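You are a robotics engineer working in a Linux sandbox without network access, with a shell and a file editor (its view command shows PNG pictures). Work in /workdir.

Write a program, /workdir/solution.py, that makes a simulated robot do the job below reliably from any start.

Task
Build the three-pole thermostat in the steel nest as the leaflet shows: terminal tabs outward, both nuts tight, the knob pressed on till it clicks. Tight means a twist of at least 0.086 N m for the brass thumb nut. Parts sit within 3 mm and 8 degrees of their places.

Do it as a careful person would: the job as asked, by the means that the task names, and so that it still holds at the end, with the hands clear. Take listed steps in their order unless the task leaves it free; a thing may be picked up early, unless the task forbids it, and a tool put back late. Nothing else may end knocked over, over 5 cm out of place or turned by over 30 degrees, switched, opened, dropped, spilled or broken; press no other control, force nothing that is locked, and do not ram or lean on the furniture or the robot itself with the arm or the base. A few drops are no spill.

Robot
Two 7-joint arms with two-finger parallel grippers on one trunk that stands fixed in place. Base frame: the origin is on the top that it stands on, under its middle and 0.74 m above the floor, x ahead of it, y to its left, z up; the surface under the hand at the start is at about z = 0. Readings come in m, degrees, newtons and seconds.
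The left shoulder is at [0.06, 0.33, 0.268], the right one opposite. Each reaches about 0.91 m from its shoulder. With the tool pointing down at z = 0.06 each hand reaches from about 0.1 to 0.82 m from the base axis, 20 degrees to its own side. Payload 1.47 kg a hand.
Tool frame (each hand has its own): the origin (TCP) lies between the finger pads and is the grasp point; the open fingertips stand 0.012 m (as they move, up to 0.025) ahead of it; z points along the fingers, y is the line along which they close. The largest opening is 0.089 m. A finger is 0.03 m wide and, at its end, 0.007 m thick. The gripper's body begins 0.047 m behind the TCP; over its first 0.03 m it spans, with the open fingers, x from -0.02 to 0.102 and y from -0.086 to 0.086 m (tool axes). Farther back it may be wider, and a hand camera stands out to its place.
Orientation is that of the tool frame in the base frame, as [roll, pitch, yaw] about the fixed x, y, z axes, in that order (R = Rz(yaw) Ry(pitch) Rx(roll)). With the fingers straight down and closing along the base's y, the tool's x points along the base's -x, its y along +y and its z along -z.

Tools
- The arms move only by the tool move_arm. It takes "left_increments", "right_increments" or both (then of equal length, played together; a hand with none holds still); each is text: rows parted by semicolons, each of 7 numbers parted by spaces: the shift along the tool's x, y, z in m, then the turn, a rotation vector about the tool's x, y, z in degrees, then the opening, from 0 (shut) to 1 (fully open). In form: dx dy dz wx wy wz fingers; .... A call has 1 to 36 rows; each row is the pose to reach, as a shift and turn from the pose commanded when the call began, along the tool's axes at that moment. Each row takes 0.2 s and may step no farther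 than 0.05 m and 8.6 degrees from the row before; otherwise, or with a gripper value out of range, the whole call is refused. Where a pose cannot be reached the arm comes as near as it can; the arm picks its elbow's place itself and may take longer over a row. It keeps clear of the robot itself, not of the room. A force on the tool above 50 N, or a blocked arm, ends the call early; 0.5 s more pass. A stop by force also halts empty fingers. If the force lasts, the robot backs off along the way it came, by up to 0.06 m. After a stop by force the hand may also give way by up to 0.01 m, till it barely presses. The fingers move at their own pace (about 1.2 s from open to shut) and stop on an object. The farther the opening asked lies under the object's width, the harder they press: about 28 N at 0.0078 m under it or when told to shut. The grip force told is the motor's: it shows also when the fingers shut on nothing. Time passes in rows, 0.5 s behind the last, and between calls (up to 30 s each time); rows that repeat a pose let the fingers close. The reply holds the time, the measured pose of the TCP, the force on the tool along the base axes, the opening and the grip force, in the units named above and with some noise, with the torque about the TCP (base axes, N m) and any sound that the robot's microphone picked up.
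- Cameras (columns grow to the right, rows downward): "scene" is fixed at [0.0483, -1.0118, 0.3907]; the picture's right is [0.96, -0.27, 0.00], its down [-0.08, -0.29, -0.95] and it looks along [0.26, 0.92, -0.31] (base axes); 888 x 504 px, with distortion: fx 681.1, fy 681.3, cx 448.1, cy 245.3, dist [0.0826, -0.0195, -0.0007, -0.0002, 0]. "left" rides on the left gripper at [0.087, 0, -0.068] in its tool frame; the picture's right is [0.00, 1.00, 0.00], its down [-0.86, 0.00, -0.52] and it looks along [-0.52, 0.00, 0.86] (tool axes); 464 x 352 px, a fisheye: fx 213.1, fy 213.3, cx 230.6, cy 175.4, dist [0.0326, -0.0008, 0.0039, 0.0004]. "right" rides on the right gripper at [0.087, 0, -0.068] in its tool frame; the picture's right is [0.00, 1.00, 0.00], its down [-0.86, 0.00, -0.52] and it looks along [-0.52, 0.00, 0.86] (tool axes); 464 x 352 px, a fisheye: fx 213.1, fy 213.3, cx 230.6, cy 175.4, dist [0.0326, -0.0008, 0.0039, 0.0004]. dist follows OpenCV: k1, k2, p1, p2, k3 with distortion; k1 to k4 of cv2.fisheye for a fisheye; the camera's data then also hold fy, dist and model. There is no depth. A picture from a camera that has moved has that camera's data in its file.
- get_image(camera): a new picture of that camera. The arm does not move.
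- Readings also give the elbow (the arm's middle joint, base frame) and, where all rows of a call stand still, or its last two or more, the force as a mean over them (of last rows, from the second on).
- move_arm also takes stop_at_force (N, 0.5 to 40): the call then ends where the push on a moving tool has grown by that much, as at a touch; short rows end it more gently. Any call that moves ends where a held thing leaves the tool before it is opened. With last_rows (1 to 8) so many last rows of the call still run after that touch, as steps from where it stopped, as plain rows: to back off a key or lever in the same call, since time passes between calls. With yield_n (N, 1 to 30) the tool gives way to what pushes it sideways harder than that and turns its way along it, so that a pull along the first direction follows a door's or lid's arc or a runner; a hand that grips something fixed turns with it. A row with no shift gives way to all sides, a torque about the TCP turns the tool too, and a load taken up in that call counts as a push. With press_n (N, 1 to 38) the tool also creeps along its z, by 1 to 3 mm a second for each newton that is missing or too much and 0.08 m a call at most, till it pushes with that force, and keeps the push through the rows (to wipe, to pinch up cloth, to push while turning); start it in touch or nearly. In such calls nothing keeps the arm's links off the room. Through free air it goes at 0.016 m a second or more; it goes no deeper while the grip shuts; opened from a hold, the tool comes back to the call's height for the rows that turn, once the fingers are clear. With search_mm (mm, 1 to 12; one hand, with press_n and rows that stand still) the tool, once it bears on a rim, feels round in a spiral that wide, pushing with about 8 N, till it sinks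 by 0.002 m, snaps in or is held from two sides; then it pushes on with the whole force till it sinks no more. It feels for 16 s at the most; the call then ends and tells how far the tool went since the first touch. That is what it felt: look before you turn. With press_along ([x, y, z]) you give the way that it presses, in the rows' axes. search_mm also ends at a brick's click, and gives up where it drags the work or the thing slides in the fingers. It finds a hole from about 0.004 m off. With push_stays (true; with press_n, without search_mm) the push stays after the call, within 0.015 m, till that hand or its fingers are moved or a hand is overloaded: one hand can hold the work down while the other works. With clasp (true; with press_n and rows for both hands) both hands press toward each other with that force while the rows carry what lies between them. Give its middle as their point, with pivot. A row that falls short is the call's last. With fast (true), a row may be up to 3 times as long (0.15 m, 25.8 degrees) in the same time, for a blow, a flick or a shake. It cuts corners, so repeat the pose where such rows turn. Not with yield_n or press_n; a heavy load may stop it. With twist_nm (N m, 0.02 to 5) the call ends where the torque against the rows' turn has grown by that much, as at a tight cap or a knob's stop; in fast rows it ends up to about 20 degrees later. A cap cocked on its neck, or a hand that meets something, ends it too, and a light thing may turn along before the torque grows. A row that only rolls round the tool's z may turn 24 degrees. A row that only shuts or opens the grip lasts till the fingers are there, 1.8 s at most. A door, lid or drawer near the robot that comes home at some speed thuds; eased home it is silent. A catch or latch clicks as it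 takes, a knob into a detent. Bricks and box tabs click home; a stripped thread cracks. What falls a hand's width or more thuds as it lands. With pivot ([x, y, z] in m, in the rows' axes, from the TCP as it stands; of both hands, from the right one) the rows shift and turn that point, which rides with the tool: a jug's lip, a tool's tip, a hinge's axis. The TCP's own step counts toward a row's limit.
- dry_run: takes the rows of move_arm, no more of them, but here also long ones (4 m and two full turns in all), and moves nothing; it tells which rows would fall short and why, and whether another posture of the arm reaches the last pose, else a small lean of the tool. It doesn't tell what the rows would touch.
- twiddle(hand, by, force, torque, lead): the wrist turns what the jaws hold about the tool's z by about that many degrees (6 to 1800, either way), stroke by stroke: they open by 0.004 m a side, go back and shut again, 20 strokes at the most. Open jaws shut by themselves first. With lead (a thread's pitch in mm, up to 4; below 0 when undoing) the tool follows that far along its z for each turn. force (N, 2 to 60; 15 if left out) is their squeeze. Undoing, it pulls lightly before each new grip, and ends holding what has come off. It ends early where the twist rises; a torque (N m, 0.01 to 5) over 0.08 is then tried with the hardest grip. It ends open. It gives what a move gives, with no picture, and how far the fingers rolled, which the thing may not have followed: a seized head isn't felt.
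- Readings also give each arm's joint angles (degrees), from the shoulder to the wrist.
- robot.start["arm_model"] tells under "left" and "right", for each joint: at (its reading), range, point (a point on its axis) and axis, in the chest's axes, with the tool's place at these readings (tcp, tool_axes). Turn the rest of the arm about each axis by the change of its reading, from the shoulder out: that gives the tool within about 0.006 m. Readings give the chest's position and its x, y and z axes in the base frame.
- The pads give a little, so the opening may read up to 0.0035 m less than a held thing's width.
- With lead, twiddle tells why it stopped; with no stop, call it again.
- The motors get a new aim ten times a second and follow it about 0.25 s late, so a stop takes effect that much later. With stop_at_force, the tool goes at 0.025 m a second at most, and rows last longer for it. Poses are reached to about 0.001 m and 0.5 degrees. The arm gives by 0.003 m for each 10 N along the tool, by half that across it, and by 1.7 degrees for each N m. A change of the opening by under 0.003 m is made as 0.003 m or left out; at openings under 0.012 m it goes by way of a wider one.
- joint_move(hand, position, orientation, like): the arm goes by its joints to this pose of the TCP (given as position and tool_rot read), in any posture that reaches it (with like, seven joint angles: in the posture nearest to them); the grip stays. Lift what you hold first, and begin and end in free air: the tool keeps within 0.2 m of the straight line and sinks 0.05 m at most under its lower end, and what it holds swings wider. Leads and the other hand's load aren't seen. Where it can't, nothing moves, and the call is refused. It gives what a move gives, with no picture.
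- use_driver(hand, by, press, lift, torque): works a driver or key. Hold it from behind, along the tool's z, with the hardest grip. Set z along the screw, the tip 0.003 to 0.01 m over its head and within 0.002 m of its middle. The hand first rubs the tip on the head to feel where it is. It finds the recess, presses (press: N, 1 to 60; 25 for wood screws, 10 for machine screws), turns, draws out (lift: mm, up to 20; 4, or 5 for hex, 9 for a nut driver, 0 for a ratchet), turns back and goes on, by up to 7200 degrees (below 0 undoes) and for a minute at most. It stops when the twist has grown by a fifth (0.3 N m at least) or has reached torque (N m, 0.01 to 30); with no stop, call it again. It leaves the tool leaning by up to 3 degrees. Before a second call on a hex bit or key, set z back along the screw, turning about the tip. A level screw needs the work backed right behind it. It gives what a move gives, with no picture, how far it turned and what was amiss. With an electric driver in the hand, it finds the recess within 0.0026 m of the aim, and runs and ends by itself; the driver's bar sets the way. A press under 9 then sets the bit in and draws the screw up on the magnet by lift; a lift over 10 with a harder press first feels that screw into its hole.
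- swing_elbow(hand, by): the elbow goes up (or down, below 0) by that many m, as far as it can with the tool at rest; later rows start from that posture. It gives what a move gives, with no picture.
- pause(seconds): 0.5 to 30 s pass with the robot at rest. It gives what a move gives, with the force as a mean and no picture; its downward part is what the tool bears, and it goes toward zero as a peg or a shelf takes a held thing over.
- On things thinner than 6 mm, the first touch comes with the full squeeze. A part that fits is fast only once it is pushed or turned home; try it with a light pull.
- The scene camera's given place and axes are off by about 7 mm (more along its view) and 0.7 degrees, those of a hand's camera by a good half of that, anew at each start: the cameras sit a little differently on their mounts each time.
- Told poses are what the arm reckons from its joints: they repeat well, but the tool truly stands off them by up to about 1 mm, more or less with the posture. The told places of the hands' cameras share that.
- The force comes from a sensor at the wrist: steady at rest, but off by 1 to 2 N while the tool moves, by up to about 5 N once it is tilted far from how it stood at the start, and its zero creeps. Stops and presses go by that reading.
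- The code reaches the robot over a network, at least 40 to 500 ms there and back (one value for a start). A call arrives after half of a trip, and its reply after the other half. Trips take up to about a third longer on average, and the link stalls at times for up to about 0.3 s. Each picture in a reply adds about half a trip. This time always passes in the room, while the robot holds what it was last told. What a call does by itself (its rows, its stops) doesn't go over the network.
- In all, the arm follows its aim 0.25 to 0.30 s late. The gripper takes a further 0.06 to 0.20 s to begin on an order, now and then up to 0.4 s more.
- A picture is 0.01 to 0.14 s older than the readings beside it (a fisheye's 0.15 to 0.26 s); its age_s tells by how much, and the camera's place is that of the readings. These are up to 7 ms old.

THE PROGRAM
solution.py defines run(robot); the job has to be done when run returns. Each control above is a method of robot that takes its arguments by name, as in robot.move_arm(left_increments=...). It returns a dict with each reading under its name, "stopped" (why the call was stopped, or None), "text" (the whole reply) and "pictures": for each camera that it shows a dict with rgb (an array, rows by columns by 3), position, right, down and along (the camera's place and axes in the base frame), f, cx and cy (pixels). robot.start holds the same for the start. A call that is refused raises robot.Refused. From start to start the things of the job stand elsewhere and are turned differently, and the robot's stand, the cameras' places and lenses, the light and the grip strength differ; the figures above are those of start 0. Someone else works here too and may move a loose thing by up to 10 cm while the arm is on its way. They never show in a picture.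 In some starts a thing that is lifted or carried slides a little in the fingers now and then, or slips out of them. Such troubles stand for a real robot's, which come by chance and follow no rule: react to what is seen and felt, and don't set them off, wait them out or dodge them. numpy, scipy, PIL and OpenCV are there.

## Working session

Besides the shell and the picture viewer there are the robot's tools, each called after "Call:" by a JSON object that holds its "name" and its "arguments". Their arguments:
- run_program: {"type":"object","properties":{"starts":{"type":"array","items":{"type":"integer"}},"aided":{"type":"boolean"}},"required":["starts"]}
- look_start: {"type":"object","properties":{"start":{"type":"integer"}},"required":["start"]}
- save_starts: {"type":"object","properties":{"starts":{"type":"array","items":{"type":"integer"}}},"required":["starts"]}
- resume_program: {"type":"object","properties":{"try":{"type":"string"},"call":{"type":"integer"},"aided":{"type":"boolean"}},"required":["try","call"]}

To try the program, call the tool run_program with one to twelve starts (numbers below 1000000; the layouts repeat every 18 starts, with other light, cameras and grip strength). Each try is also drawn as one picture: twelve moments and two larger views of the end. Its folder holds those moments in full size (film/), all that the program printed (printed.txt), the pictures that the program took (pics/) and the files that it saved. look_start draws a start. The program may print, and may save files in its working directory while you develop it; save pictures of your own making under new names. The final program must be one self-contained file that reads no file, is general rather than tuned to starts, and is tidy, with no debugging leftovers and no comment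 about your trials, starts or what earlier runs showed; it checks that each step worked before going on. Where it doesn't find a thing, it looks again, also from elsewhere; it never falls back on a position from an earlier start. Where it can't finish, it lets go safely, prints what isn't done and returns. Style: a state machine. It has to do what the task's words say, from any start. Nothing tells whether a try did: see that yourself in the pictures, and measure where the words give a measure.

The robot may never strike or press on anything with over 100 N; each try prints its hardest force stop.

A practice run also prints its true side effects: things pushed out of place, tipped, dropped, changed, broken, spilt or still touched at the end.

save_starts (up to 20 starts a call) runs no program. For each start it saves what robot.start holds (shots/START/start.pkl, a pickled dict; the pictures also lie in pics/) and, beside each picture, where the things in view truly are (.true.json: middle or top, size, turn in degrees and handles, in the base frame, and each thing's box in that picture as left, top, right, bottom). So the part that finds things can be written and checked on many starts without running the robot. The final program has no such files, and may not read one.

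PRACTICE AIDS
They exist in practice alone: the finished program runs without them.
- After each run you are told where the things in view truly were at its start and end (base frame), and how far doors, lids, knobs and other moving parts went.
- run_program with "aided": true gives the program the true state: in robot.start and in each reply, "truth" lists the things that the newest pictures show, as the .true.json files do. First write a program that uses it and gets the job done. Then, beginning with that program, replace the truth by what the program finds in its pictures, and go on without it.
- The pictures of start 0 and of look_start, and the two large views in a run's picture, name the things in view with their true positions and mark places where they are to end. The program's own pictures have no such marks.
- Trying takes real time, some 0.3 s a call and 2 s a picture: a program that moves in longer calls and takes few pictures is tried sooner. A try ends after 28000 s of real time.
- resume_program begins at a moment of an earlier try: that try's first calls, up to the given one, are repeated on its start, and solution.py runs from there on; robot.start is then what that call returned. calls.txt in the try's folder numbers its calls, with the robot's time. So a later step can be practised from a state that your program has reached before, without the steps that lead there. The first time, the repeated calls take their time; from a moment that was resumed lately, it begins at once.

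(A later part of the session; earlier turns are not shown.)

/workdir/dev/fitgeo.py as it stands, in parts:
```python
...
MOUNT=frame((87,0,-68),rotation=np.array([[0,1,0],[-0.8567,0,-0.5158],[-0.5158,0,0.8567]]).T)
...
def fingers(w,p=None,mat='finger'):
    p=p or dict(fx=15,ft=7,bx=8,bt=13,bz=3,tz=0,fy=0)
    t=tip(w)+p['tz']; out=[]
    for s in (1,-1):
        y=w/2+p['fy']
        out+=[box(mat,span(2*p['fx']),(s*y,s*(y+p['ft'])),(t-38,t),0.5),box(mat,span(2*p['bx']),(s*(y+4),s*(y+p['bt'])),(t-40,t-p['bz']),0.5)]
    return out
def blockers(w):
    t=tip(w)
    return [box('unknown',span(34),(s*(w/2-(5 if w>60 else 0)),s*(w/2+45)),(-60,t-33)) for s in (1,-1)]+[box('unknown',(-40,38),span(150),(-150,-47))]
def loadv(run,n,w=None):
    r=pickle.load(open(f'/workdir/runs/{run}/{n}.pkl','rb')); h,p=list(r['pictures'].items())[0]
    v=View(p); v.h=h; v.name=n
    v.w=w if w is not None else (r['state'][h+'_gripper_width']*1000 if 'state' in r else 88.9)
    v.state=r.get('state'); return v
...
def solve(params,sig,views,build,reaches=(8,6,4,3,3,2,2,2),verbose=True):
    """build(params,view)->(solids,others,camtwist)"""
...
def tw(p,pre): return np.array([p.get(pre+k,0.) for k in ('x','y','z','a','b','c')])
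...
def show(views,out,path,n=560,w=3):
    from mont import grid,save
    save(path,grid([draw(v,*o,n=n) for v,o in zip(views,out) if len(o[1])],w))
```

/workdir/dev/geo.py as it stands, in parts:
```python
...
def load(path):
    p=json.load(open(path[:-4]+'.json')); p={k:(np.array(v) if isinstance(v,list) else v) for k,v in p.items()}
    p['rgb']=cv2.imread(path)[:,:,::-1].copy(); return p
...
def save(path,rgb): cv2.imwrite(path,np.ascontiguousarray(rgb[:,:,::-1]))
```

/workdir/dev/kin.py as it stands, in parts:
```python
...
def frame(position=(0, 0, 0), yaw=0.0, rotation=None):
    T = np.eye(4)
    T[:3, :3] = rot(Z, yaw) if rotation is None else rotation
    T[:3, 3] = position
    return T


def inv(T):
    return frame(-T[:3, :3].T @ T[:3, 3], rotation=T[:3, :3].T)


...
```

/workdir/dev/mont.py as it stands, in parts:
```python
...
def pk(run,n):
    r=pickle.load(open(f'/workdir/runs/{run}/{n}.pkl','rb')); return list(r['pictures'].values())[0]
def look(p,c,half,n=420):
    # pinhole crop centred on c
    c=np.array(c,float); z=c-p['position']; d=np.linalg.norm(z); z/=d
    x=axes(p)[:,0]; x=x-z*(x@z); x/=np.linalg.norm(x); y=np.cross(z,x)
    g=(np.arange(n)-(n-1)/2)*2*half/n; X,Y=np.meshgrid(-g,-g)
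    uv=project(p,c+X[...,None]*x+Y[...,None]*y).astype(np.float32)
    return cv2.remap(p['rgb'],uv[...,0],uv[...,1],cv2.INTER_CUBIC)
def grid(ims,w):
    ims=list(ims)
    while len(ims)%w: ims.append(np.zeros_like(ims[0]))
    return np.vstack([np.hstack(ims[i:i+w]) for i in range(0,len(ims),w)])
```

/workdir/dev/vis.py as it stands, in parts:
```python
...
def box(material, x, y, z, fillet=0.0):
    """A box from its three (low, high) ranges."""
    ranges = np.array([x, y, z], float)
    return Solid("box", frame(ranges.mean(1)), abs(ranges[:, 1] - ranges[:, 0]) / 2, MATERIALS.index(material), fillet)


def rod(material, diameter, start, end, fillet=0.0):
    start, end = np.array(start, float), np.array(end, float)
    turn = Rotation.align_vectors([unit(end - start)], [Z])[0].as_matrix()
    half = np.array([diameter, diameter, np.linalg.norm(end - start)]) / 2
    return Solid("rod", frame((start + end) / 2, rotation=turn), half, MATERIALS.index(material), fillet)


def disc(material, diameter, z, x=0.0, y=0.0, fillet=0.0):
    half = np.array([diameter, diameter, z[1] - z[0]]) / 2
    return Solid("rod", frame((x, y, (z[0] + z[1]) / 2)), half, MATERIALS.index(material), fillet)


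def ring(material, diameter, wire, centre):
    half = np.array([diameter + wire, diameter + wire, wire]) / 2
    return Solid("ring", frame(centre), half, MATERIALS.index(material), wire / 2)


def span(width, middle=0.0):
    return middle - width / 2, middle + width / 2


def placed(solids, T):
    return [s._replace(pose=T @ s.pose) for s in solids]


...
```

```bash
cd /workdir; cat dev/f2.py dev/f3.py dev/base2.py dev/mont.py
```

```text
from fitgeo import *
import sys,vis
vis.GAMMA[0]=float(sys.argv[1])
def body(p):
    H=p['H']
    S=[box('ceramic',span(p['L']),span(p['W']),(H-0.1,H)),box('unknown',span(p['L']-.1),span(p['W']-.1),(0,H-0.1))]
    for x in (-1,0,1):
        for y in (-1,1): S.append(box('hole',span(p['tw'],x*p['px']),span(p['tl'],y*p['py']),(H,H+0.02)))
        S.append(box('hole',span(p['bw'],x*p['px']),span(p['bl']),(H,H+0.02)))
    for x in (-1,1):
        S+=[disc('steel',p['pd'],(H,p['ph']),x*p['pX']),disc('steel',p['sd'],(p['ph'],p['sh']),x*p['pX'],fillet=p['sf'])]
    return S
def fing(w,p):
    t=tip(w)+p['tz']; out=[]
    for s in (1,-1):
        y=w/2+p['fy']
        out+=[box('finger',span(2*p['px_']),(s*y,s*(y+3)),(t-37,t-p['pz']),0.2),box('finger',span(2*p['fx']),(s*(y+p['pt']),s*(y+p['ft'])),(t-38,t),p['ff']),box('finger',span(2*p['bx']),(s*(y+4),s*(y+p['bt'])),(t-40,t-p['bz']),p['ff'])]
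    return out
if __name__=='__main__':
  p=dict(H=12,L=82,W=54,tw=10,tl=10,px=19,py=19,bw=13,bl=15,pd=8,ph=60,pX=35,sd=5,sh=72,sf=0.5,bias=0,f=0)
  sig={k:2 for k in p}; sig['bias']=0.3; sig['f']=1e-4; sig['L']=sig['W']=sig['sh']=0.3
  geo=list(p)
  views=[loadv('004_start0',f'body{k}') for k in range(4)]+[loadv('005_start0','body_pre')]
  for h in ('left',):
    for k,s in six(h,4,0.5).items(): p[k]=0; sig[k]=s
  p.update(nx=222,ny=233,nz=0,nc=-124,na=0,nb=0); sig.update(nx=5,ny=5,nz=0.3,na=0.1,nb=0.1,nc=2)
  def build(p,v):
    T=frame((p['nx'],p['ny'],p['nz']),rotation=rot(X,p['na'])@rot(Y,p['nb'])@rot(Z,p['nc']))
    v.fingers=placed(fingers(v.w)+blockers(v.w),v.pose@inv(MOUNT@from_twist(tw(p,v.h))))
    d=tw(p,'_'+v.name)
    return placed(body(p),frame(d[:3])@T),[],tw(p,v.h)
  p.update(leftx=3.5,lefty=0,leftz=6)
  out=solve(p,{k:s for k,s in sig.items() if k not in geo},views,build,(12,8,6,4))
  for v in views:
    for k in 'xyz': p['_'+v.name+k]=0; sig['_'+v.name+k]=0.3
  out=solve(p,sig,views,build,(5,4,3,3,2,2,2))
  for v in views: print(v.name,tw(p,'_'+v.name)[:3])
  show(views,out,'/tmp/a.png')
from fitgeo import *
import sys; sys.argv.append('1.6')
from f2 import body,fing
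def nest(p):
    H=p['nH']
    S=[box('steel',span(p['nL']),span(p['nW']),(H-2,H),0.9),box('unknown',span(p['nL']-.1),span(p['nW']-.1),(0,H-1))]
    for sx in (1,-1):
        for sy in (1,-1):
            S+=[box('black',(sx*p['gx0'],sx*p['gx1']),(sy*p['gy'],sy*(p['gy']+p['gt'])),(H+p['g0'],H+p['gh']),p['gf']),
                box('black',(sx*p['gx'],sx*(p['gx']+p['gt'])),(sy*p['gy0'],sy*p['gy1']),(H+p['g0'],H+p['gh']),p['gf']),
                disc('black',p['bd'],(H,H+p['bh']),sx*p['bX'],sy*p['bY'])]
    return S
p=dict(H=15,L=82,W=54,tw=10.5,tl=10.5,px=19,py=19,bw=12.6,bl=14.6,pd=8.5,ph=61,pX=35,sd=5,sh=72,bias=0,f=0,
 nH=12,nL=128,nW=89.2,gx0=27.5,gx1=47.5,gx=41.5,gt=6,gy=27.5,gy0=13.5,gy1=33.5,g0=0,gh=7,gf=1.4,bd=7,bh=1,bX=57,bY=37,
 fx=16,ft=7,bx=8,bt=14,bz=10,px_=15,pz=1,pt=1.5,ff=0.5,tz=0,fy=0)
sig={k:2 for k in p}; sig.update(bias=0.3,f=0.5,L=0.2,W=0.2,gf=0.5,g0=0.5,ff=0.3,tz=0.01,fy=0.01,pz=0.5,pt=0.5)
sig.update(H=0.1,nH=0.1,tz=0.5,fy=0.2,f=1e-4); geo=list(p); p['sf']=0.8
fv=[loadv('005_start0',f'{h}fing{w}') for h in 'rl' for w in (88,60,40,24,10)]
for v in fv: v.kind='f'
bv=[loadv('004_start0',f'body{k}') for k in range(4)]+[loadv('005_start0','body_pre')]
for v in bv: v.kind='b'
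nv=[loadv('005_start0',f'{h}nest{k}') for h in 'rl' for k in range(8)]+[loadv('005_start0',n+'_show2') for n in ('knob','terminal')][:1]
import os
nv+=[loadv('006_start0',f'{h}tilt{k}') for h in 'rl' for k in range(7) if os.path.exists(f'/workdir/runs/006_start0/{h}tilt{k}.pkl')]
for v in nv: v.kind='n'
for h in ('left','right'):
    for k,s in six(h,4,0.5).items(): p[k]=0; sig[k]=s
p.update(leftx=3,leftz=6,lefty=1,lefta=-0.2,rightx=1,righty=-1.5,rightz=-1.5,righta=0)
p.update(nx=329.5,ny=-150.3,nz=0,nc=-90,na=0,nb=0); sig.update(nx=5,ny=5,nz=0.3,na=0.1,nb=0.1,nc=2)
p.update(ox=222,oy=232.7,oz=0,oc=-124.1,oa=0,ob=0); sig.update(ox=5,oy=5,oz=0.3,oa=0.1,ob=0.1,oc=2)
def build(p,v):
    c=tw(p,v.h); tool=v.told@inv(MOUNT); d=frame(tw(p,'_'+v.name)[:3])
    TN=frame((p['nx'],p['ny'],p['nz']),rotation=rot(X,p['na'])@rot(Y,p['nb'])@rot(Z,p['nc']))
    if v.kind=='f':
        v.fingers=placed(blockers(v.w),tool)
        return placed(fing(v.w,p),tool),placed(nest(p),TN),c
    v.fingers=placed(fingers(v.w)+blockers(v.w),tool)
    if v.kind=='n': return placed(nest(p),d@TN),[],c
    T=frame((p['ox'],p['oy'],p['oz']),rotation=rot(X,p['oa'])@rot(Y,p['ob'])@rot(Z,p['oc']))
    return placed(body(p),d@T),[],c
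views=fv+bv+nv
out=solve(p,{k:s for k,s in sig.items() if k not in geo},views,build,(12,8,6))
for v in bv+nv:
    for k in 'xyz': p['_'+v.name+k]=0; sig['_'+v.name+k]=0.4
out=solve(p,sig,views,build,(5,4,3,3,2,2,2))
for v in bv+nv: print(v.name,tw(p,'_'+v.name)[:3],end='; ')
pickle.dump(p,open('cal0.pkl','wb'))
idx=[0,2,4,15,19,20]
show([views[i] for i in idx],[out[i] for i in idx],'/tmp/a.png',n=600)
import pickle, cv2
np.set_printoptions(precision=2,suppress=True,linewidth=170)
def tip(w): return -30.04+np.sqrt(55**2-(w/2-9)**2)
class A:
    def __init__(s,robot,h):
        s.r=robot; s.h=h; s.last=robot.start; s.w=88.9
        m=robot.start.get('arm_model')
        s.c=Chain(m[h],np.array([0,0,268.]))
        s.cmd=s.pose()
    def pose(s):
        return frame(np.array(s.last[s.h+'_position'])*1000,rotation=Rotation.from_euler('xyz',s.last[s.h+'_tool_rot'],degrees=True).as_matrix())
    def q(s): return np.array(s.last[s.h+'_joint angles'])
    def rep(s,tag,T):
        h=s.h;l=s.last
        print(tag,h[0],T[:3,3].round(1),round(yaw_of(T@frame(rotation=rot(X,180.)))),'err',to_twist(inv(T)@s.pose()),l['stopped'],'F',l[h+'_wrist_force'],'w',l[h+'_gripper_width'],l[h+'_finger_force'],'q',l[h+'_joint angles'],'t',l['time'])
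    def best(s,T):
        q=s.c.postures(T,np.arange(-171,172,1.))
        if not len(q): return None
        cost=abs(q[:,2])+abs(q[:,4])+3*np.maximum(abs(q[:,6])-150,0)+np.maximum(abs(q[:,0])-100,0)*2
        return q[np.argmin(cost)]
    def jm(s,T,like=None):
        like=s.best(T) if like is None else like
        try:
            s.last=s.r.joint_move(hand=s.h,position=list(T[:3,3]/1000),orientation=list(Rotation.from_matrix(T[:3,:3]).as_euler('xyz',degrees=True)),like=[float(x) for x in like])
        except s.r.Refused as e:
            print('REFUSED',T[:3,3],like,e); return False
        s.cmd=T; s.rep('jm',T); print('   like',like); return True
    def rows(s,T,w=None,step=45,hold=1):
        if w is not None: s.w=w
        v=to_twist(inv(s.cmd)@T)
        n=int(max(1,np.ceil(np.linalg.norm(v[:3])/step),np.ceil(np.linalg.norm(v[3:])/8)))
        return ';'.join(' '.join('%.5f'%x for x in [*(v[:3]*k/1000),*(v[3:]*k),min(1,s.w/88.9)]) for k in [(i+1)/n for i in range(n)]+[1]*hold)
    def go(s,T,w=None,step=45,hold=1,**kw):
        s.last=s.r.move_arm(**{s.h+'_increments':s.rows(T,w,step,hold)},**kw)
        s.rep('go',T)
        s.cmd=T if not s.last['stopped'] and np.linalg.norm(s.pose()[:3,3]-T[:3,3])<3 else s.pose()
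        return s.last
    def pic(s,name,cam=None):
        r=s.r.get_image(camera=cam or s.h); r['state']={k:v for k,v in s.last.items() if k not in('pictures',)}
        pickle.dump(r,open(name+'.pkl','wb')); return r
from geo import *
import sys
def pk(run,n):
    r=pickle.load(open(f'/workdir/runs/{run}/{n}.pkl','rb')); return list(r['pictures'].values())[0]
def look(p,c,half,n=420):
    # pinhole crop centred on c
    c=np.array(c,float); z=c-p['position']; d=np.linalg.norm(z); z/=d
    x=axes(p)[:,0]; x=x-z*(x@z); x/=np.linalg.norm(x); y=np.cross(z,x)
    g=(np.arange(n)-(n-1)/2)*2*half/n; X,Y=np.meshgrid(-g,-g)
    uv=project(p,c+X[...,None]*x+Y[...,None]*y).astype(np.float32)
    return cv2.remap(p['rgb'],uv[...,0],uv[...,1],cv2.INTER_CUBIC)
def grid(ims,w):
    ims=list(ims)
    while len(ims)%w: ims.append(np.zeros_like(ims[0]))
    return np.vstack([np.hstack(ims[i:i+w]) for i in range(0,len(ims),w)])
```

```bash
cd /workdir; cat dev/geo.py; cat solution.py | tail -60; ls runs/004_start0 runs/005_start0 runs/006_start0 | tr '\n' ' '; python -c "
import json;d=json.load(open('shots/0/pics/000_scene.true.json'));print(json.dumps(d)[:3000])"
```

```text
import numpy as np, cv2, json, pickle
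from scipy.spatial.transform import Rotation as Rot
def load(path):
    p=json.load(open(path[:-4]+'.json')); p={k:(np.array(v) if isinstance(v,list) else v) for k,v in p.items()}
    p['rgb']=cv2.imread(path)[:,:,::-1].copy(); return p
def axes(p):
    M=np.array([p['right'],p['down'],p['along']],float).T
    u,_,vt=np.linalg.svd(M); return u@vt
def project(p,P):
    q=(np.asarray(P,float)-p['position'])@axes(p)
    d=p['dist']
    if p['model']=='fisheye':
        r=np.hypot(q[...,0],q[...,1])+1e-12; th=np.arctan2(r,q[...,2]); t2=th*th
        s=th*(1+t2*(d[0]+t2*(d[1]+t2*(d[2]+t2*d[3]))))/r
        return np.stack([p['f']*s*q[...,0]+p['cx'],p['fy']*s*q[...,1]+p['cy']],-1)
    x=q[...,0]/q[...,2]; y=q[...,1]/q[...,2]; r2=x*x+y*y
    k=1+r2*(d[0]+r2*(d[1]+r2*d[4]))
    return np.stack([p['f']*(x*k+2*d[2]*x*y+d[3]*(r2+2*x*x))+p['cx'],p['fy']*(y*k+d[2]*(r2+2*y*y)+2*d[3]*x*y)+p['cy']],-1)
def rays(p,uv):
    uv=np.asarray(uv,float).reshape(-1,1,2); K=np.array([[p['f'],0,p['cx']],[0,p['fy'],p['cy']],[0,0,1]])
    if p['model']=='fisheye': n=cv2.fisheye.undistortPoints(uv,K,np.array(p['dist'],float))
    else: n=cv2.undistortPoints(uv,K,np.array(p['dist'],float))
    v=np.c_[n.reshape(-1,2),np.ones(len(n))]@axes(p).T
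    return v/np.linalg.norm(v,axis=1)[:,None]
def onplane(p,uv,z=0):
    v=rays(p,uv); return p['position']+v*((z-p['position'][2])/v[:,2])[:,None]
def tri(obs):
    A=np.zeros((3,3));b=np.zeros(3)
    for p,uv in obs:
        v=rays(p,uv)[0]; M=np.eye(3)-np.outer(v,v); A+=M; b+=M@p['position']
    return np.linalg.solve(A,b)
def ortho(p,c,half,z,res,yaw=0):
    n=int(round(2*half/res)); g=(np.arange(n)-(n-1)/2)*res
    X,Y=np.meshgrid(g,-g); a=np.radians(yaw)
    P=np.stack([c[0]+X*np.cos(a)-Y*np.sin(a),c[1]+X*np.sin(a)+Y*np.cos(a),np.full_like(X,z)],-1)
    uv=project(p,P).astype(np.float32)
    return cv2.remap(p['rgb'],uv[...,0],uv[...,1],cv2.INTER_CUBIC)
def save(path,rgb): cv2.imwrite(path,np.ascontiguousarray(rgb[:,:,::-1]))
        return ';'.join(' '.join('%.5f'%x for x in [*(v[:3]*k/1000),*(v[3:]*k),min(1,s.w/88.9)]) for k in [(i+1)/n for i in range(n)]+[1]*hold)
    def go(s,T,w=None,step=45,hold=1,**kw):
        s.last=s.r.move_arm(**{s.h+'_increments':s.rows(T,w,step,hold)},**kw)
        s.rep('go',T)
        s.cmd=T if not s.last['stopped'] and np.linalg.norm(s.pose()[:3,3]-T[:3,3])<3 else s.pose()
        return s.last
    def pic(s,name,cam=None):
        r=s.r.get_image(camera=cam or s.h); r['state']={k:v for k,v in s.last.items() if k not in('pictures',)}
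        pickle.dump(r,open(name+'.pkl','wb')); return r
def run(robot):
    L,R=A(robot,'left'),A(robot,'right')
    def park(a):
        a.jm(pointing_down((330,a.c.shoulder[1]*1.1,260),0))
    N=np.array([329.6,-150.3,0])
    CAM=np.array([87,0,-68.]); AX=np.array([-0.5158,0,0.8567])
    def aim(target,Rm,d,ax=AX):
        return frame(np.array(target)-Rm@(CAM+ax*d),rotation=Rm)
    def tilted(a):
        for k,(yaw,ln,rl) in enumerate(((0,0,0),(0,25,0),(0,-25,0),(0,10,25),(0,10,-25),(-90,20,0),(-90,-20,0))):
            Rm=pointing_down((0,0,0),yaw,ln)[:3,:3]@rot(X,rl)
            T=aim(N+Z*10,Rm,165)
            if a.jm(T): a.go(T,hold=2); a.pic('%stilt%d'%(a.h[0],k))
    def touch(a,xy,z,w,yaw=0):
        T=pointing_down((*xy,z+tip(w)),yaw)
        a.jm(raised(T,60)); a.go(raised(T,5),w,hold=6)
        a.go(raised(T,-3),step=1,hold=0,stop_at_force=3); print(a.last['text'].split('\n')[0:2]); 
        a.last=robot.pause(seconds=0.5); a.rep('TOUCH',T)
        a.go(raised(a.cmd,-1),hold=3); a.rep('TOUCH',T)
        a.go(raised(T,60))
    park(L); park(R)
    tilted(R)
    R.jm(pointing_down((330,-150,80),0))
    touch(R,(330,-150),10,5); touch(R,(440,-150),0,5); touch(R,(470,-150),0,88.9); touch(R,(470,-150),0,50)
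    R.go(R.cmd,88.9); park(R); tilted(L)
    L.jm(pointing_down((330,-150,80),0))
    touch(L,(330,-150),10,5); touch(L,(440,-150),0,5); touch(L,(330,230),0,5); touch(L,(222,233),14,10,56); L.go(raised(L.cmd,80),88.9); park(L)
    things=robot.start['truth']
    def side(a,name,c,yaws):
        for k,yaw in enumerate(yaws):
            for j,(ln,zc,d) in enumerate(((-48,30,75),(15,100,0))):
                Rm=pointing_down((0,0,0),yaw,ln)[:3,:3]
                cam=np.array([c[0],c[1],zc])+rot(Z,yaw)@X*d
                T=frame(cam-Rm@CAM,rotation=Rm)
                if a.jm(raised(T,80)):
                    a.go(T,hold=3); a.pic('%s_side%d%d'%(name,k,j)); a.go(raised(T,80),hold=0)
    def move(a,name,idx,dyaw,zt,w,off,dest,dz):
        t=[t for t in things if t['name'].endswith(name)][idx]
        c=np.array(t['centre'])*1000; c[:2]+=rot(Z,t['yaw'])[:2,:2]@off; c[2]=zt+tip(w)
        G=pointing_down(c,wrap(t['yaw']+dyaw,180))
        a.jm(raised(G,110)); a.go(raised(G,35),min(w+16,88.9),hold=4)
        a.go(G); a.go(G,0,hold=5); a.go(raised(G,110))
        D=pointing_down((*dest,c[2]+dz),0)
        a.jm(raised(D,110)); a.go(raised(D,0.3)); a.go(raised(D,0.3),w+16,hold=4); a.go(raised(D,110),88.9)
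    move(L,'terminal',4,90,14,10,(0,5),(480,260),-4); side(L,'terminal',(480,260),(180,90))
    move(L,'bridge',1,0,28,14,(0,0),(560,330),-4); side(L,'bridge',(560,330),(150,90))
    park(L)
    side(R,'capsule',(492,-489),(-90,)); side(R,'bracket',(331,-487),(-73,))
    move(R,'knob',0,0,8,28,(0,0),(560,-640),0); side(R,'knob',(560,-640),(170,))
    move(R,'nut',1,0,2.5,16,(0,0),(440,-680),0); side(R,'nut',(440,-680),(170,))
    park(R)
runs/004_start0: body0.pkl body1.pkl body2.pkl body3.pkl brac0.pkl brac1.pkl brac2.pkl brac3.pkl brid0.pkl brid1.pkl brid2.pkl brid3.pkl calls.txt caps0.pkl caps1.pkl caps2.pkl caps3.pkl film film.png knob0.pkl knob1.pkl knob2.pkl knob3.pkl nest0.pkl nest1.pkl nest2.pkl nest3.pkl nest4.pkl nest5.pkl nest6.pkl nest7.pkl nut0.pkl nut1.pkl nut2.pkl nut3.pkl pics printed.txt solution.py term0.pkl term1.pkl term2.pkl term3.pkl yoke0.pkl yoke1.pkl yoke2.pkl yoke3.pkl  runs/005_start0: body_held.pkl body_pre.pkl body_show0.pkl body_show1.pkl body_show2.pkl bracket_held.pkl bracket_pre.pkl bracket_show0.pkl bracket_show1.pkl bracket_show2.pkl bridge_held.pkl bridge_pre.pkl bridge_show0.pkl bridge_show1.pkl bridge_show2.pkl calls.txt capsule_held.pkl capsule_pre.pkl capsule_show0.pkl capsule_show1.pkl capsule_show2.pkl film film.png knob_held.pkl knob_pre.pkl knob_show0.pkl knob_show1.pkl knob_show2.pkl lfing0.pkl lfing10.pkl lfing24.pkl lfing40.pkl lfing60.pkl lfing88.pkl lnest0.pkl lnest1.pkl lnest2.pkl lnest3.pkl lnest4.pkl lnest5.pkl lnest6.pkl lnest7.pkl lnest8.pkl nut_held.pkl nut_pre.pkl nut_show0.pkl nut_show1.pkl nut_show2.pkl pics printed.txt rfing0.pkl rfing10.pkl rfing24.pkl rfing40.pkl rfing60.pkl rfing88.pkl rnest0.pkl rnest1.pkl rnest2.pkl rnest3.pkl rnest4.pkl rnest5.pkl rnest6.pkl rnest7.pkl rnest8.pkl solution.py terminal_held.pkl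 terminal_pre.pkl terminal_show0.pkl terminal_show1.pkl terminal_show2.pkl  runs/006_start0: bracket_side00.pkl bracket_side01.pkl bridge_side00.pkl bridge_side01.pkl bridge_side10.pkl bridge_side11.pkl calls.txt capsule_side00.pkl capsule_side01.pkl film film.png knob_side00.pkl knob_side01.pkl ltilt0.pkl ltilt1.pkl ltilt2.pkl ltilt3.pkl ltilt4.pkl ltilt5.pkl nut_side00.pkl nut_side01.pkl pics printed.txt rtilt0.pkl rtilt2.pkl rtilt3.pkl rtilt4.pkl rtilt5.pkl rtilt6.pkl solution.py terminal_side00.pkl terminal_side01.pkl terminal_side10.pkl terminal_side11.pkl {"time_s": 0.0, "things": [{"name": "ceramic switch body", "centre": [0.222, 0.233, 0.036], "size": [0.082, 0.054, 0.072], "yaw": -124.0, "tilt": 0, "foot_top_z": [0.0, 0.072], "box": [342, 204, 387, 253]}, {"name": "brass terminal", "centre": [0.195, 0.076, 0.013], "size": [0.01, 0.02, 0.018], "yaw": -107.0, "tilt": 0, "foot_top_z": [0.004, 0.022], "box": [357, 260, 369, 271]}, {"name": "brass terminal", "centre": [0.185, 0.032, 0.013], "size": [0.01, 0.02, 0.018], "yaw": -102.0, "tilt": 0, "foot_top_z": [0.004, 0.022], "box": [354, 269, 367, 281]}, {"name": "brass terminal", "centre": [0.176, -0.011, 0.013], "size": [0.01, 0.02, 0.018], "yaw": -97.0, "tilt": 0, "foot_top_z": [0.004, 0.022], "box": [352, 278, 365, 291]}, {"name": "brass terminal", "centre": [0.24, 0.065, 0.013], "size": [0.01, 0.02, 0.018], "yaw": -107.0, "tilt": 0, "foot_top_z": [0.004, 0.022], "box": [384, 260, 397, 271]}, {"name": "brass terminal", "centre": [0.23, 0.022, 0.013], "size": [0.01, 0.02, 0.018], "yaw": -102.0, "tilt": 0, "foot_top_z": [0.004, 0.022], "box": [383, 269, 395, 281]}, {"name": "brass terminal", "centre": [0.221, -0.021, 0.013], "size": [0.01, 0.02, 0.018], "yaw": -97.0, "tilt": 0, "foot_top_z": [0.004, 0.022], "box": [381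, 278, 394, 291]}, {"name": "contact bridge", "centre": [0.404, 0.064, 0.02], "size": [0.012, 0.046, 0.031], "yaw": -59.0, "tilt": 0, "foot_top_z": [0.004, 0.035], "box": [473, 246, 493, 266]}, {"name": "contact bridge", "centre": [0.425, 0.025, 0.02], "size": [0.012, 0.046, 0.031], "yaw": -63.0, "tilt": 0, "foot_top_z": [0.004, 0.035], "box": [491, 252, 513, 272]}, {"name": "contact bridge", "centre": [0.445, -0.013, 0.02], "size": [0.012, 0.046, 0.031], "yaw": -67.0, "tilt": 0, "foot_top_z": [0.004, 0.035], "box": [509, 258, 532, 279]}, {"name": "pusher yoke", "centre": [0.222, -0.238, 0.005], "size": [0.086, 0.024, 0.009], "yaw": 136.0, "tilt": 0, "foot_top_z": [0.0, 0.009], "box": [386, 336, 453, 364]}, {"name": "sensor capsule", "centre": [0.492, -0.486, 0.008], "size": [0.097, 0.102, 0.016], "yaw": -2.0, "tilt": 0, "foot_top_z": [0.0, 0.016], "box": [680, 396, 784, 457]}, {"name": "spindle bracket", "centre": [0.331, -0.487, 0.016], "size": [0.086, 0.04, 0.032], "yaw": -163.0, "tilt": 0, "foot_top_z": [0.0, 0.032], "box": [537, 423, 633, 479]}, {"name": "brass thumb nut", "centre": [0.334, -0.254, 0.005], "size": [0.016, 0.016, 0.01], "yaw": 84.0, "tilt": 0, "foot_top_z": [0.0, 0.01], "box": [500, 340, 513, 352]}, {"name": "brass thumb nut", "centre": [0.395, -0.363, 0.005], "size": [0.016, 0.016, 0.01], "yaw": 162.0, "tilt": 0, "foot_top_z": [0.0, 0.01], "box": [580, 373, 595, 387]}, {"name": "dial knob", "centre": [0.413, -0.23, 0.01], "size": [0.04, 0.04, 0.019], "yaw": 33.0, "tilt": 0, "foot_top_z": [0.0, 0.019], "box": [540, 319, 570, 342]}]}
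```

View /workdir/start0/pics/000_scene.png

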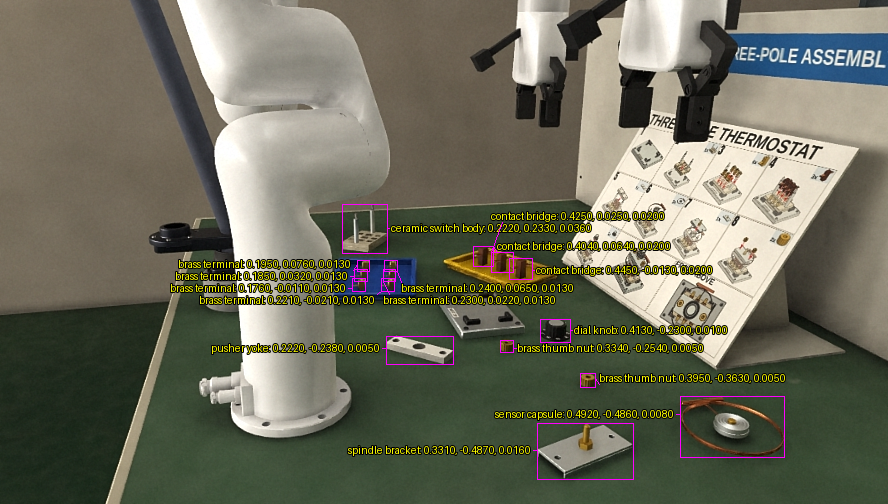

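```bash
cd /workdir/dev; cat > /tmp/m1.py <<'E'
import sys; sys.path.insert(0,'/workdir/dev')
from mont import *
def g(im): return (255*(im/255.)**0.7).astype(np.uint8)
ims=[]
for run,n,c,h in [('006_start0','terminal_side00',(.480,.260,.009),.02),('006_start0','terminal_side01',(.480,.260,.009),.02),('006_start0','terminal_side10',(.480,.260,.009),.02),('006_start0','terminal_side11',(.480,.260,.009),.02),
  ('006_start0','bridge_side00',(.560,.330,.015),.03),('006_start0','bridge_side01',(.560,.330,.015),.03),('006_start0','bridge_side10',(.560,.330,.015),.03),('006_start0','bridge_side11',(.560,.330,.015),.03),
  ('006_start0','knob_side00',(.560,-.640,.01),.028),('006_start0','knob_side01',(.560,-.640,.01),.028),('006_start0','nut_side00',(.440,-.680,.005),.015),('006_start0','nut_side01',(.440,-.680,.005),.015),
  ('006_start0','capsule_side00',(.492,-.489,.008),.06),('006_start0','capsule_side01',(.492,-.489,.008),.06),('006_start0','bracket_side00',(.331,-.487,.01),.05),('006_start0','bracket_side01',(.331,-.487,.01),.05)]:
    ims.append(g(look(pk(run,n),c,h,400)))
save('/tmp/a.png',grid(ims,4))
E
python /tmp/m1.py
```

```text
(no output)
```

View /tmp/a.png

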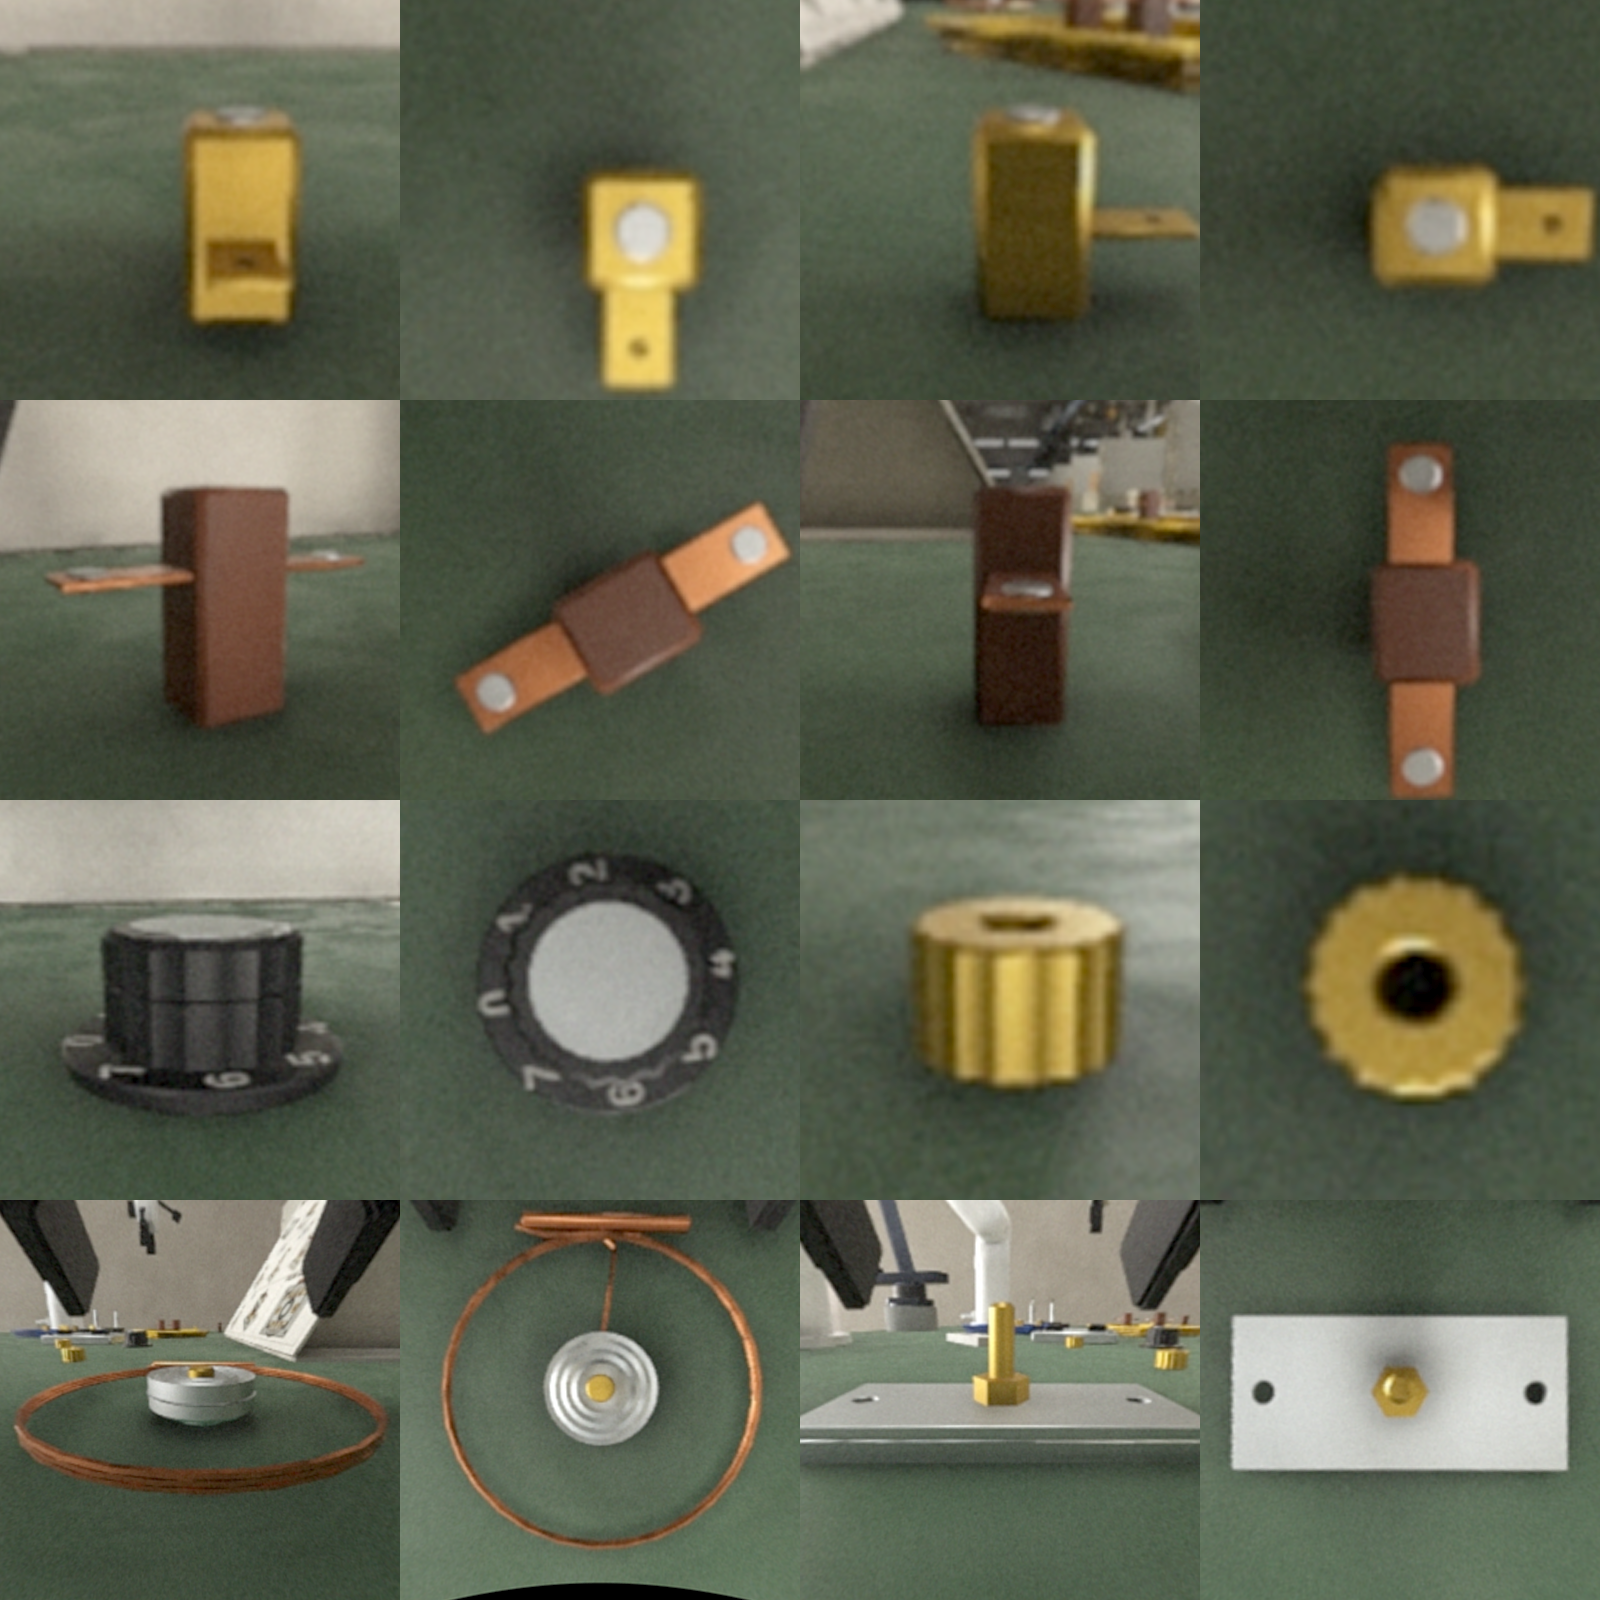

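```bash
cd /workdir/dev; cat > f4.py <<'E'
from fitgeo import *
import sys
CAL=dict(left=np.array((3.24,0.67,6.53,-0.25,0.03,0.03)),right=np.array((0.73,-1.69,-0.99,0.02,-0.01,-0.09)))
def terminal(p):
    return [box('brass',span(p['a']),span(p['a']),(0,p['H']),p['fil']),box('brass',span(p['tw']),(-p['tl'],-4),(p['tz']-0.8,p['tz'])),disc('silver',p['dd'],(p['H']-.5,p['H']+p['dh']))]
def bridge(p):
    return [box('brown',span(p['a']),span(p['b']),(0,p['H']),p['fil']),box('copper',span(p['lw']),span(p['ll']),(p['lz']-p['lt'],p['lz']))]+[disc('silver',p['dd'],(p['lz'],p['lz']+p['dh']),y=s*p['dy']) for s in (1,-1)]
def knob(p):
    return [disc('black',p['D'],(0,p['h']),fillet=0.3),disc('black',p['d'],(p['h'],p['H']),fillet=p['fil']),disc('silver',p['cd'],(p['H']-1,p['H']+p['ch']))]
def nut(p):
    return [disc('brass',p['D'],(0,p['H']),fillet=p['fil']),disc('hole',p['d'],(p['H'],p['H']+0.02))]
def yoke(p):
    return [box('ceramic',span(p['L']),span(p['W']),(0,p['H']),p['fil']),disc('hole',p['D'],(p['H'],p['H']+0.02))]+[disc('hole',p['d'],(p['H'],p['H']+0.02),x=s*p['X']) for s in (1,-1)]
def bracket(p):
    H=p['H']
    return [box('steel',span(p['L']),span(p['W']),(H-p['t'],H),0.3),box('unknown',span(p['L']-1),span(p['W']-.6),(0,H-p['t'])),disc('brass',p['hd'],(H,H+p['hh'])),disc('brass',p['sd'],(H,p['sh']),fillet=0.5)]+[disc('hole',p['d'],(H,H+0.02),x=s*p['X']) for s in (1,-1)]
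def capsule(p):
    return [disc('steel',p['D'],(p['z0'],p['z1']),fillet=p['fil']),disc('brass',p['d'],(p['z1'],p['H']),fillet=0.5),disc('unknown',15,(0,p['z0'])),
       rod('copper',p['bd'],(p['bx0'],p['by'],p['bz']),(p['bx1'],p['by'],p['bz']),0.5),rod('copper',p['w'],(p['sx0'],16,p['sz']),(p['sx1'],44,p['sz']))]+[ring('copper',p['R'],p['w'],(p['rx'],p['ry'],p['rz']+k*p['rp'])) for k in (-1,0,1)]
J=dict(
 terminal=(terminal,dict(a=10,H=17.7,fil=1.2,tw=6.3,tl=15,tz=8.3,dd=5,dh=0.3),[(('006_start0','terminal_side'),['00','01','10','11'],(480,260,0,-90))]),
 bridge=(bridge,dict(a=12,b=14,H=31,fil=1,lw=8,ll=46,lz=21,lt=1,dd=5,dh=0.3,dy=19),[(('006_start0','bridge_side'),['00','01','10','11'],(560,330,0,0))]),
 knob=(knob,dict(D=40,h=2.5,d=28,H=19,fil=1,cd=22,ch=0.2),[(('006_start0','knob_side'),['00','01'],(560,-640,0,0)),(('004_start0','knob'),'0123',(413,-230,0,0))]),
 nut=(nut,dict(D=16,H=10,fil=0.5,d=5.5),[(('006_start0','nut_side'),['00','01'],(440,-680,0,0)),(('004_start0','nut'),'0123',(334,-254,0,0))]),
 yoke=(yoke,dict(L=86,W=24,H=9,fil=0.5,D=16,d=9.5,X=35),[(('004_start0','yoke'),'0123',(222,-238,0,136))]),
 bracket=(bracket,dict(L=86,W=40,H=6,t=2,hd=12,hh=6,sd=6,sh=32,d=5.8,X=35),[(('004_start0','brac'),'0123',(331,-487,0,-163)),(('006_start0','bracket_side'),['00','01'],(331,-487,0,-163))]),
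 capsule=(capsule,dict(D=32.4,z0=5,z1=13,fil=1,d=8,H=16,bd=5,bx0=-26,bx1=26,by=51,bz=8,w=1.6,sx0=0,sx1=0,sz=8,R=94,rx=0,ry=0,rz=7,rp=1.5),[(('004_start0','caps'),'0123',(492,-489,0,-2)),(('006_start0','capsule_side'),['00','01'],(492,-489,0,-2))]),
)
name=sys.argv[1]
f,p,groups=J[name]; sig={k:(0.3 if k in('fil','dh','ch','lt','t') else 2) for k in p}; geo=list(p); views=[]
for g,((run,pre),ks,pose) in enumerate(groups):
    for k,x in zip('xyzc',pose): p[f'o{g}{k}']=x; sig[f'o{g}{k}']=dict(x=3,y=3,z=0.2,c=3)[k]
    for k in ks:
        v=loadv(run,pre+k); v.g=g; views.append(v)
def build(p,v):
    tool=v.told@inv(MOUNT); v.fingers=placed(fingers(v.w)+blockers(v.w),tool)
    T=frame([p[f'o{v.g}{k}'] for k in 'xyz'],p[f'o{v.g}c'])
    return placed(f(p),frame(tw(p,'_'+v.name)[:3])@T),[],CAL[v.h]
out=solve(p,{k:s for k,s in sig.items() if k not in geo},views,build,(10,8,6),verbose=False)
for v in views:
    for k in 'xyz': p['_'+v.name+k]=0; sig['_'+v.name+k]=0.35
out=solve(p,sig,views,build,(6,5,4,3,3,2,2,2))
show(views,out,f'/tmp/{name}.png',n=330,w=6)
E
for n in terminal bridge knob nut yoke bracket capsule; do echo $n; python f4.py $n; done; python - <<'E'
import cv2,numpy as np
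ims=[cv2.imread(f'/tmp/{n}.png') for n in 'terminal bridge knob nut yoke bracket capsule'.split()]
cv2.imwrite('/tmp/a.png',cv2.resize(np.vstack(ims),None,fx=0.8,fy=0.8,interpolation=cv2.INTER_AREA))
E
```

```text
terminal
a=8.36(0.06) H=17.88(0.16) fil=0.99(0.16) tw=6.01(0.07) tl=14.81(0.10) tz=8.59(0.11) dd=4.00(0.10) dh=0.42(0.12) o0x=480.64(0.19) o0y=259.46(0.19) o0z=0.46(0.16) o0c=-90.08(0.22)
  res 0.33/96 0.22/105 0.58/128 0.38/113
bridge
a=12.05(0.06) b=14.14(0.09) H=30.64(0.31) fil=1.46(0.15) lw=7.82(0.04) ll=45.69(0.16) lz=20.50(0.09) lt=1.01(0.05) dd=4.49(0.07) dh=0.59(0.06) dy=18.98(0.08) o0x=560.85(0.18) o0y=329.81(0.20) o0z=0.02(0.16) o0c=0.11(0.06)
  res 0.45/242 0.34/266 0.50/176 0.42/190
knob
D=40.61(0.12) h=2.53(0.19) d=28.37(0.11) H=18.61(0.18) fil=1.54(0.25) cd=20.15(0.07) ch=0.87(0.16) o0x=561.29(0.27) o0y=-640.24(0.25) o0z=-0.76(0.17) o0c=0.08(3.00) o1x=412.91(0.21) o1y=-229.17(0.18) o1z=-1.37(0.18) o1c=0.02(3.00)
  res 0.44/209 0.42/195 0.40/188 0.34/138 0.41/146 0.37/146
nut
D=15.04(0.08) H=9.62(0.13) fil=0.32(0.18) d=5.77(0.11) o0x=438.96(0.31) o0y=-680.58(0.25) o0z=-0.45(0.18) o0c=0.03(3.00) o1x=332.87(0.22) o1y=-253.83(0.25) o1z=0.11(0.18) o1c=0.01(3.00)
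  res 0.52/109 0.42/69 0.47/45 0.48/45 0.00/0 0.49/62
yoke
L=86.28(0.23) W=23.94(0.08) H=8.57(0.10) fil=0.26(0.11) D=16.95(0.06) d=9.84(0.05) X=35.13(0.10) o0x=220.60(0.20) o0y=-238.01(0.19) o0z=-0.13(0.19) o0c=136.17(0.03)
  res 0.12/376 0.18/330 0.16/340 0.14/340
bracket
L=86.28(0.23) W=39.51(0.11) H=6.16(0.30) t=2.00(0.30) hd=12.76(0.07) hh=6.07(0.08) sd=6.20(0.08) sh=29.09(0.34) d=5.88(0.07) X=35.03(0.10) o0x=330.74(0.19) o0y=-486.49(0.18) o0z=1.57(0.18) o0c=-163.37(0.04) o1x=330.40(0.25) o1y=-486.98(0.27) o1z=1.92(0.18) o1c=-163.31(0.04)
  res 0.23/317 0.36/205 0.23/236 0.26/245 0.37/343 0.24/358
capsule
D=32.15(0.10) z0=4.22(0.37) z1=13.56(0.35) fil=0.54(0.20) d=8.02(0.10) H=16.70(0.35) bd=2.92(0.07) bx0=-25.50(0.24) bx1=24.84(0.23) by=50.72(0.13) bz=8.33(0.36) w=2.61(0.01) sx0=0.73(0.12) sx1=3.17(0.17) sz=5.15(0.46) R=93.64(0.22) rx=0.04(0.03) ry=-0.09(0.03) rz=7.26(0.36) rp=0.09(0.01) o0x=491.56(0.23) o0y=-487.44(0.32) o0z=-0.50(0.19) o0c=-1.81(0.18) o1x=491.70(0.25) o1y=-487.39(0.27) o1z=0.48(0.19) o1c=-1.85(0.18)
  res 0.37/931 0.41/931 0.39/931 0.43/931 0.67/1582 0.49/2316
```

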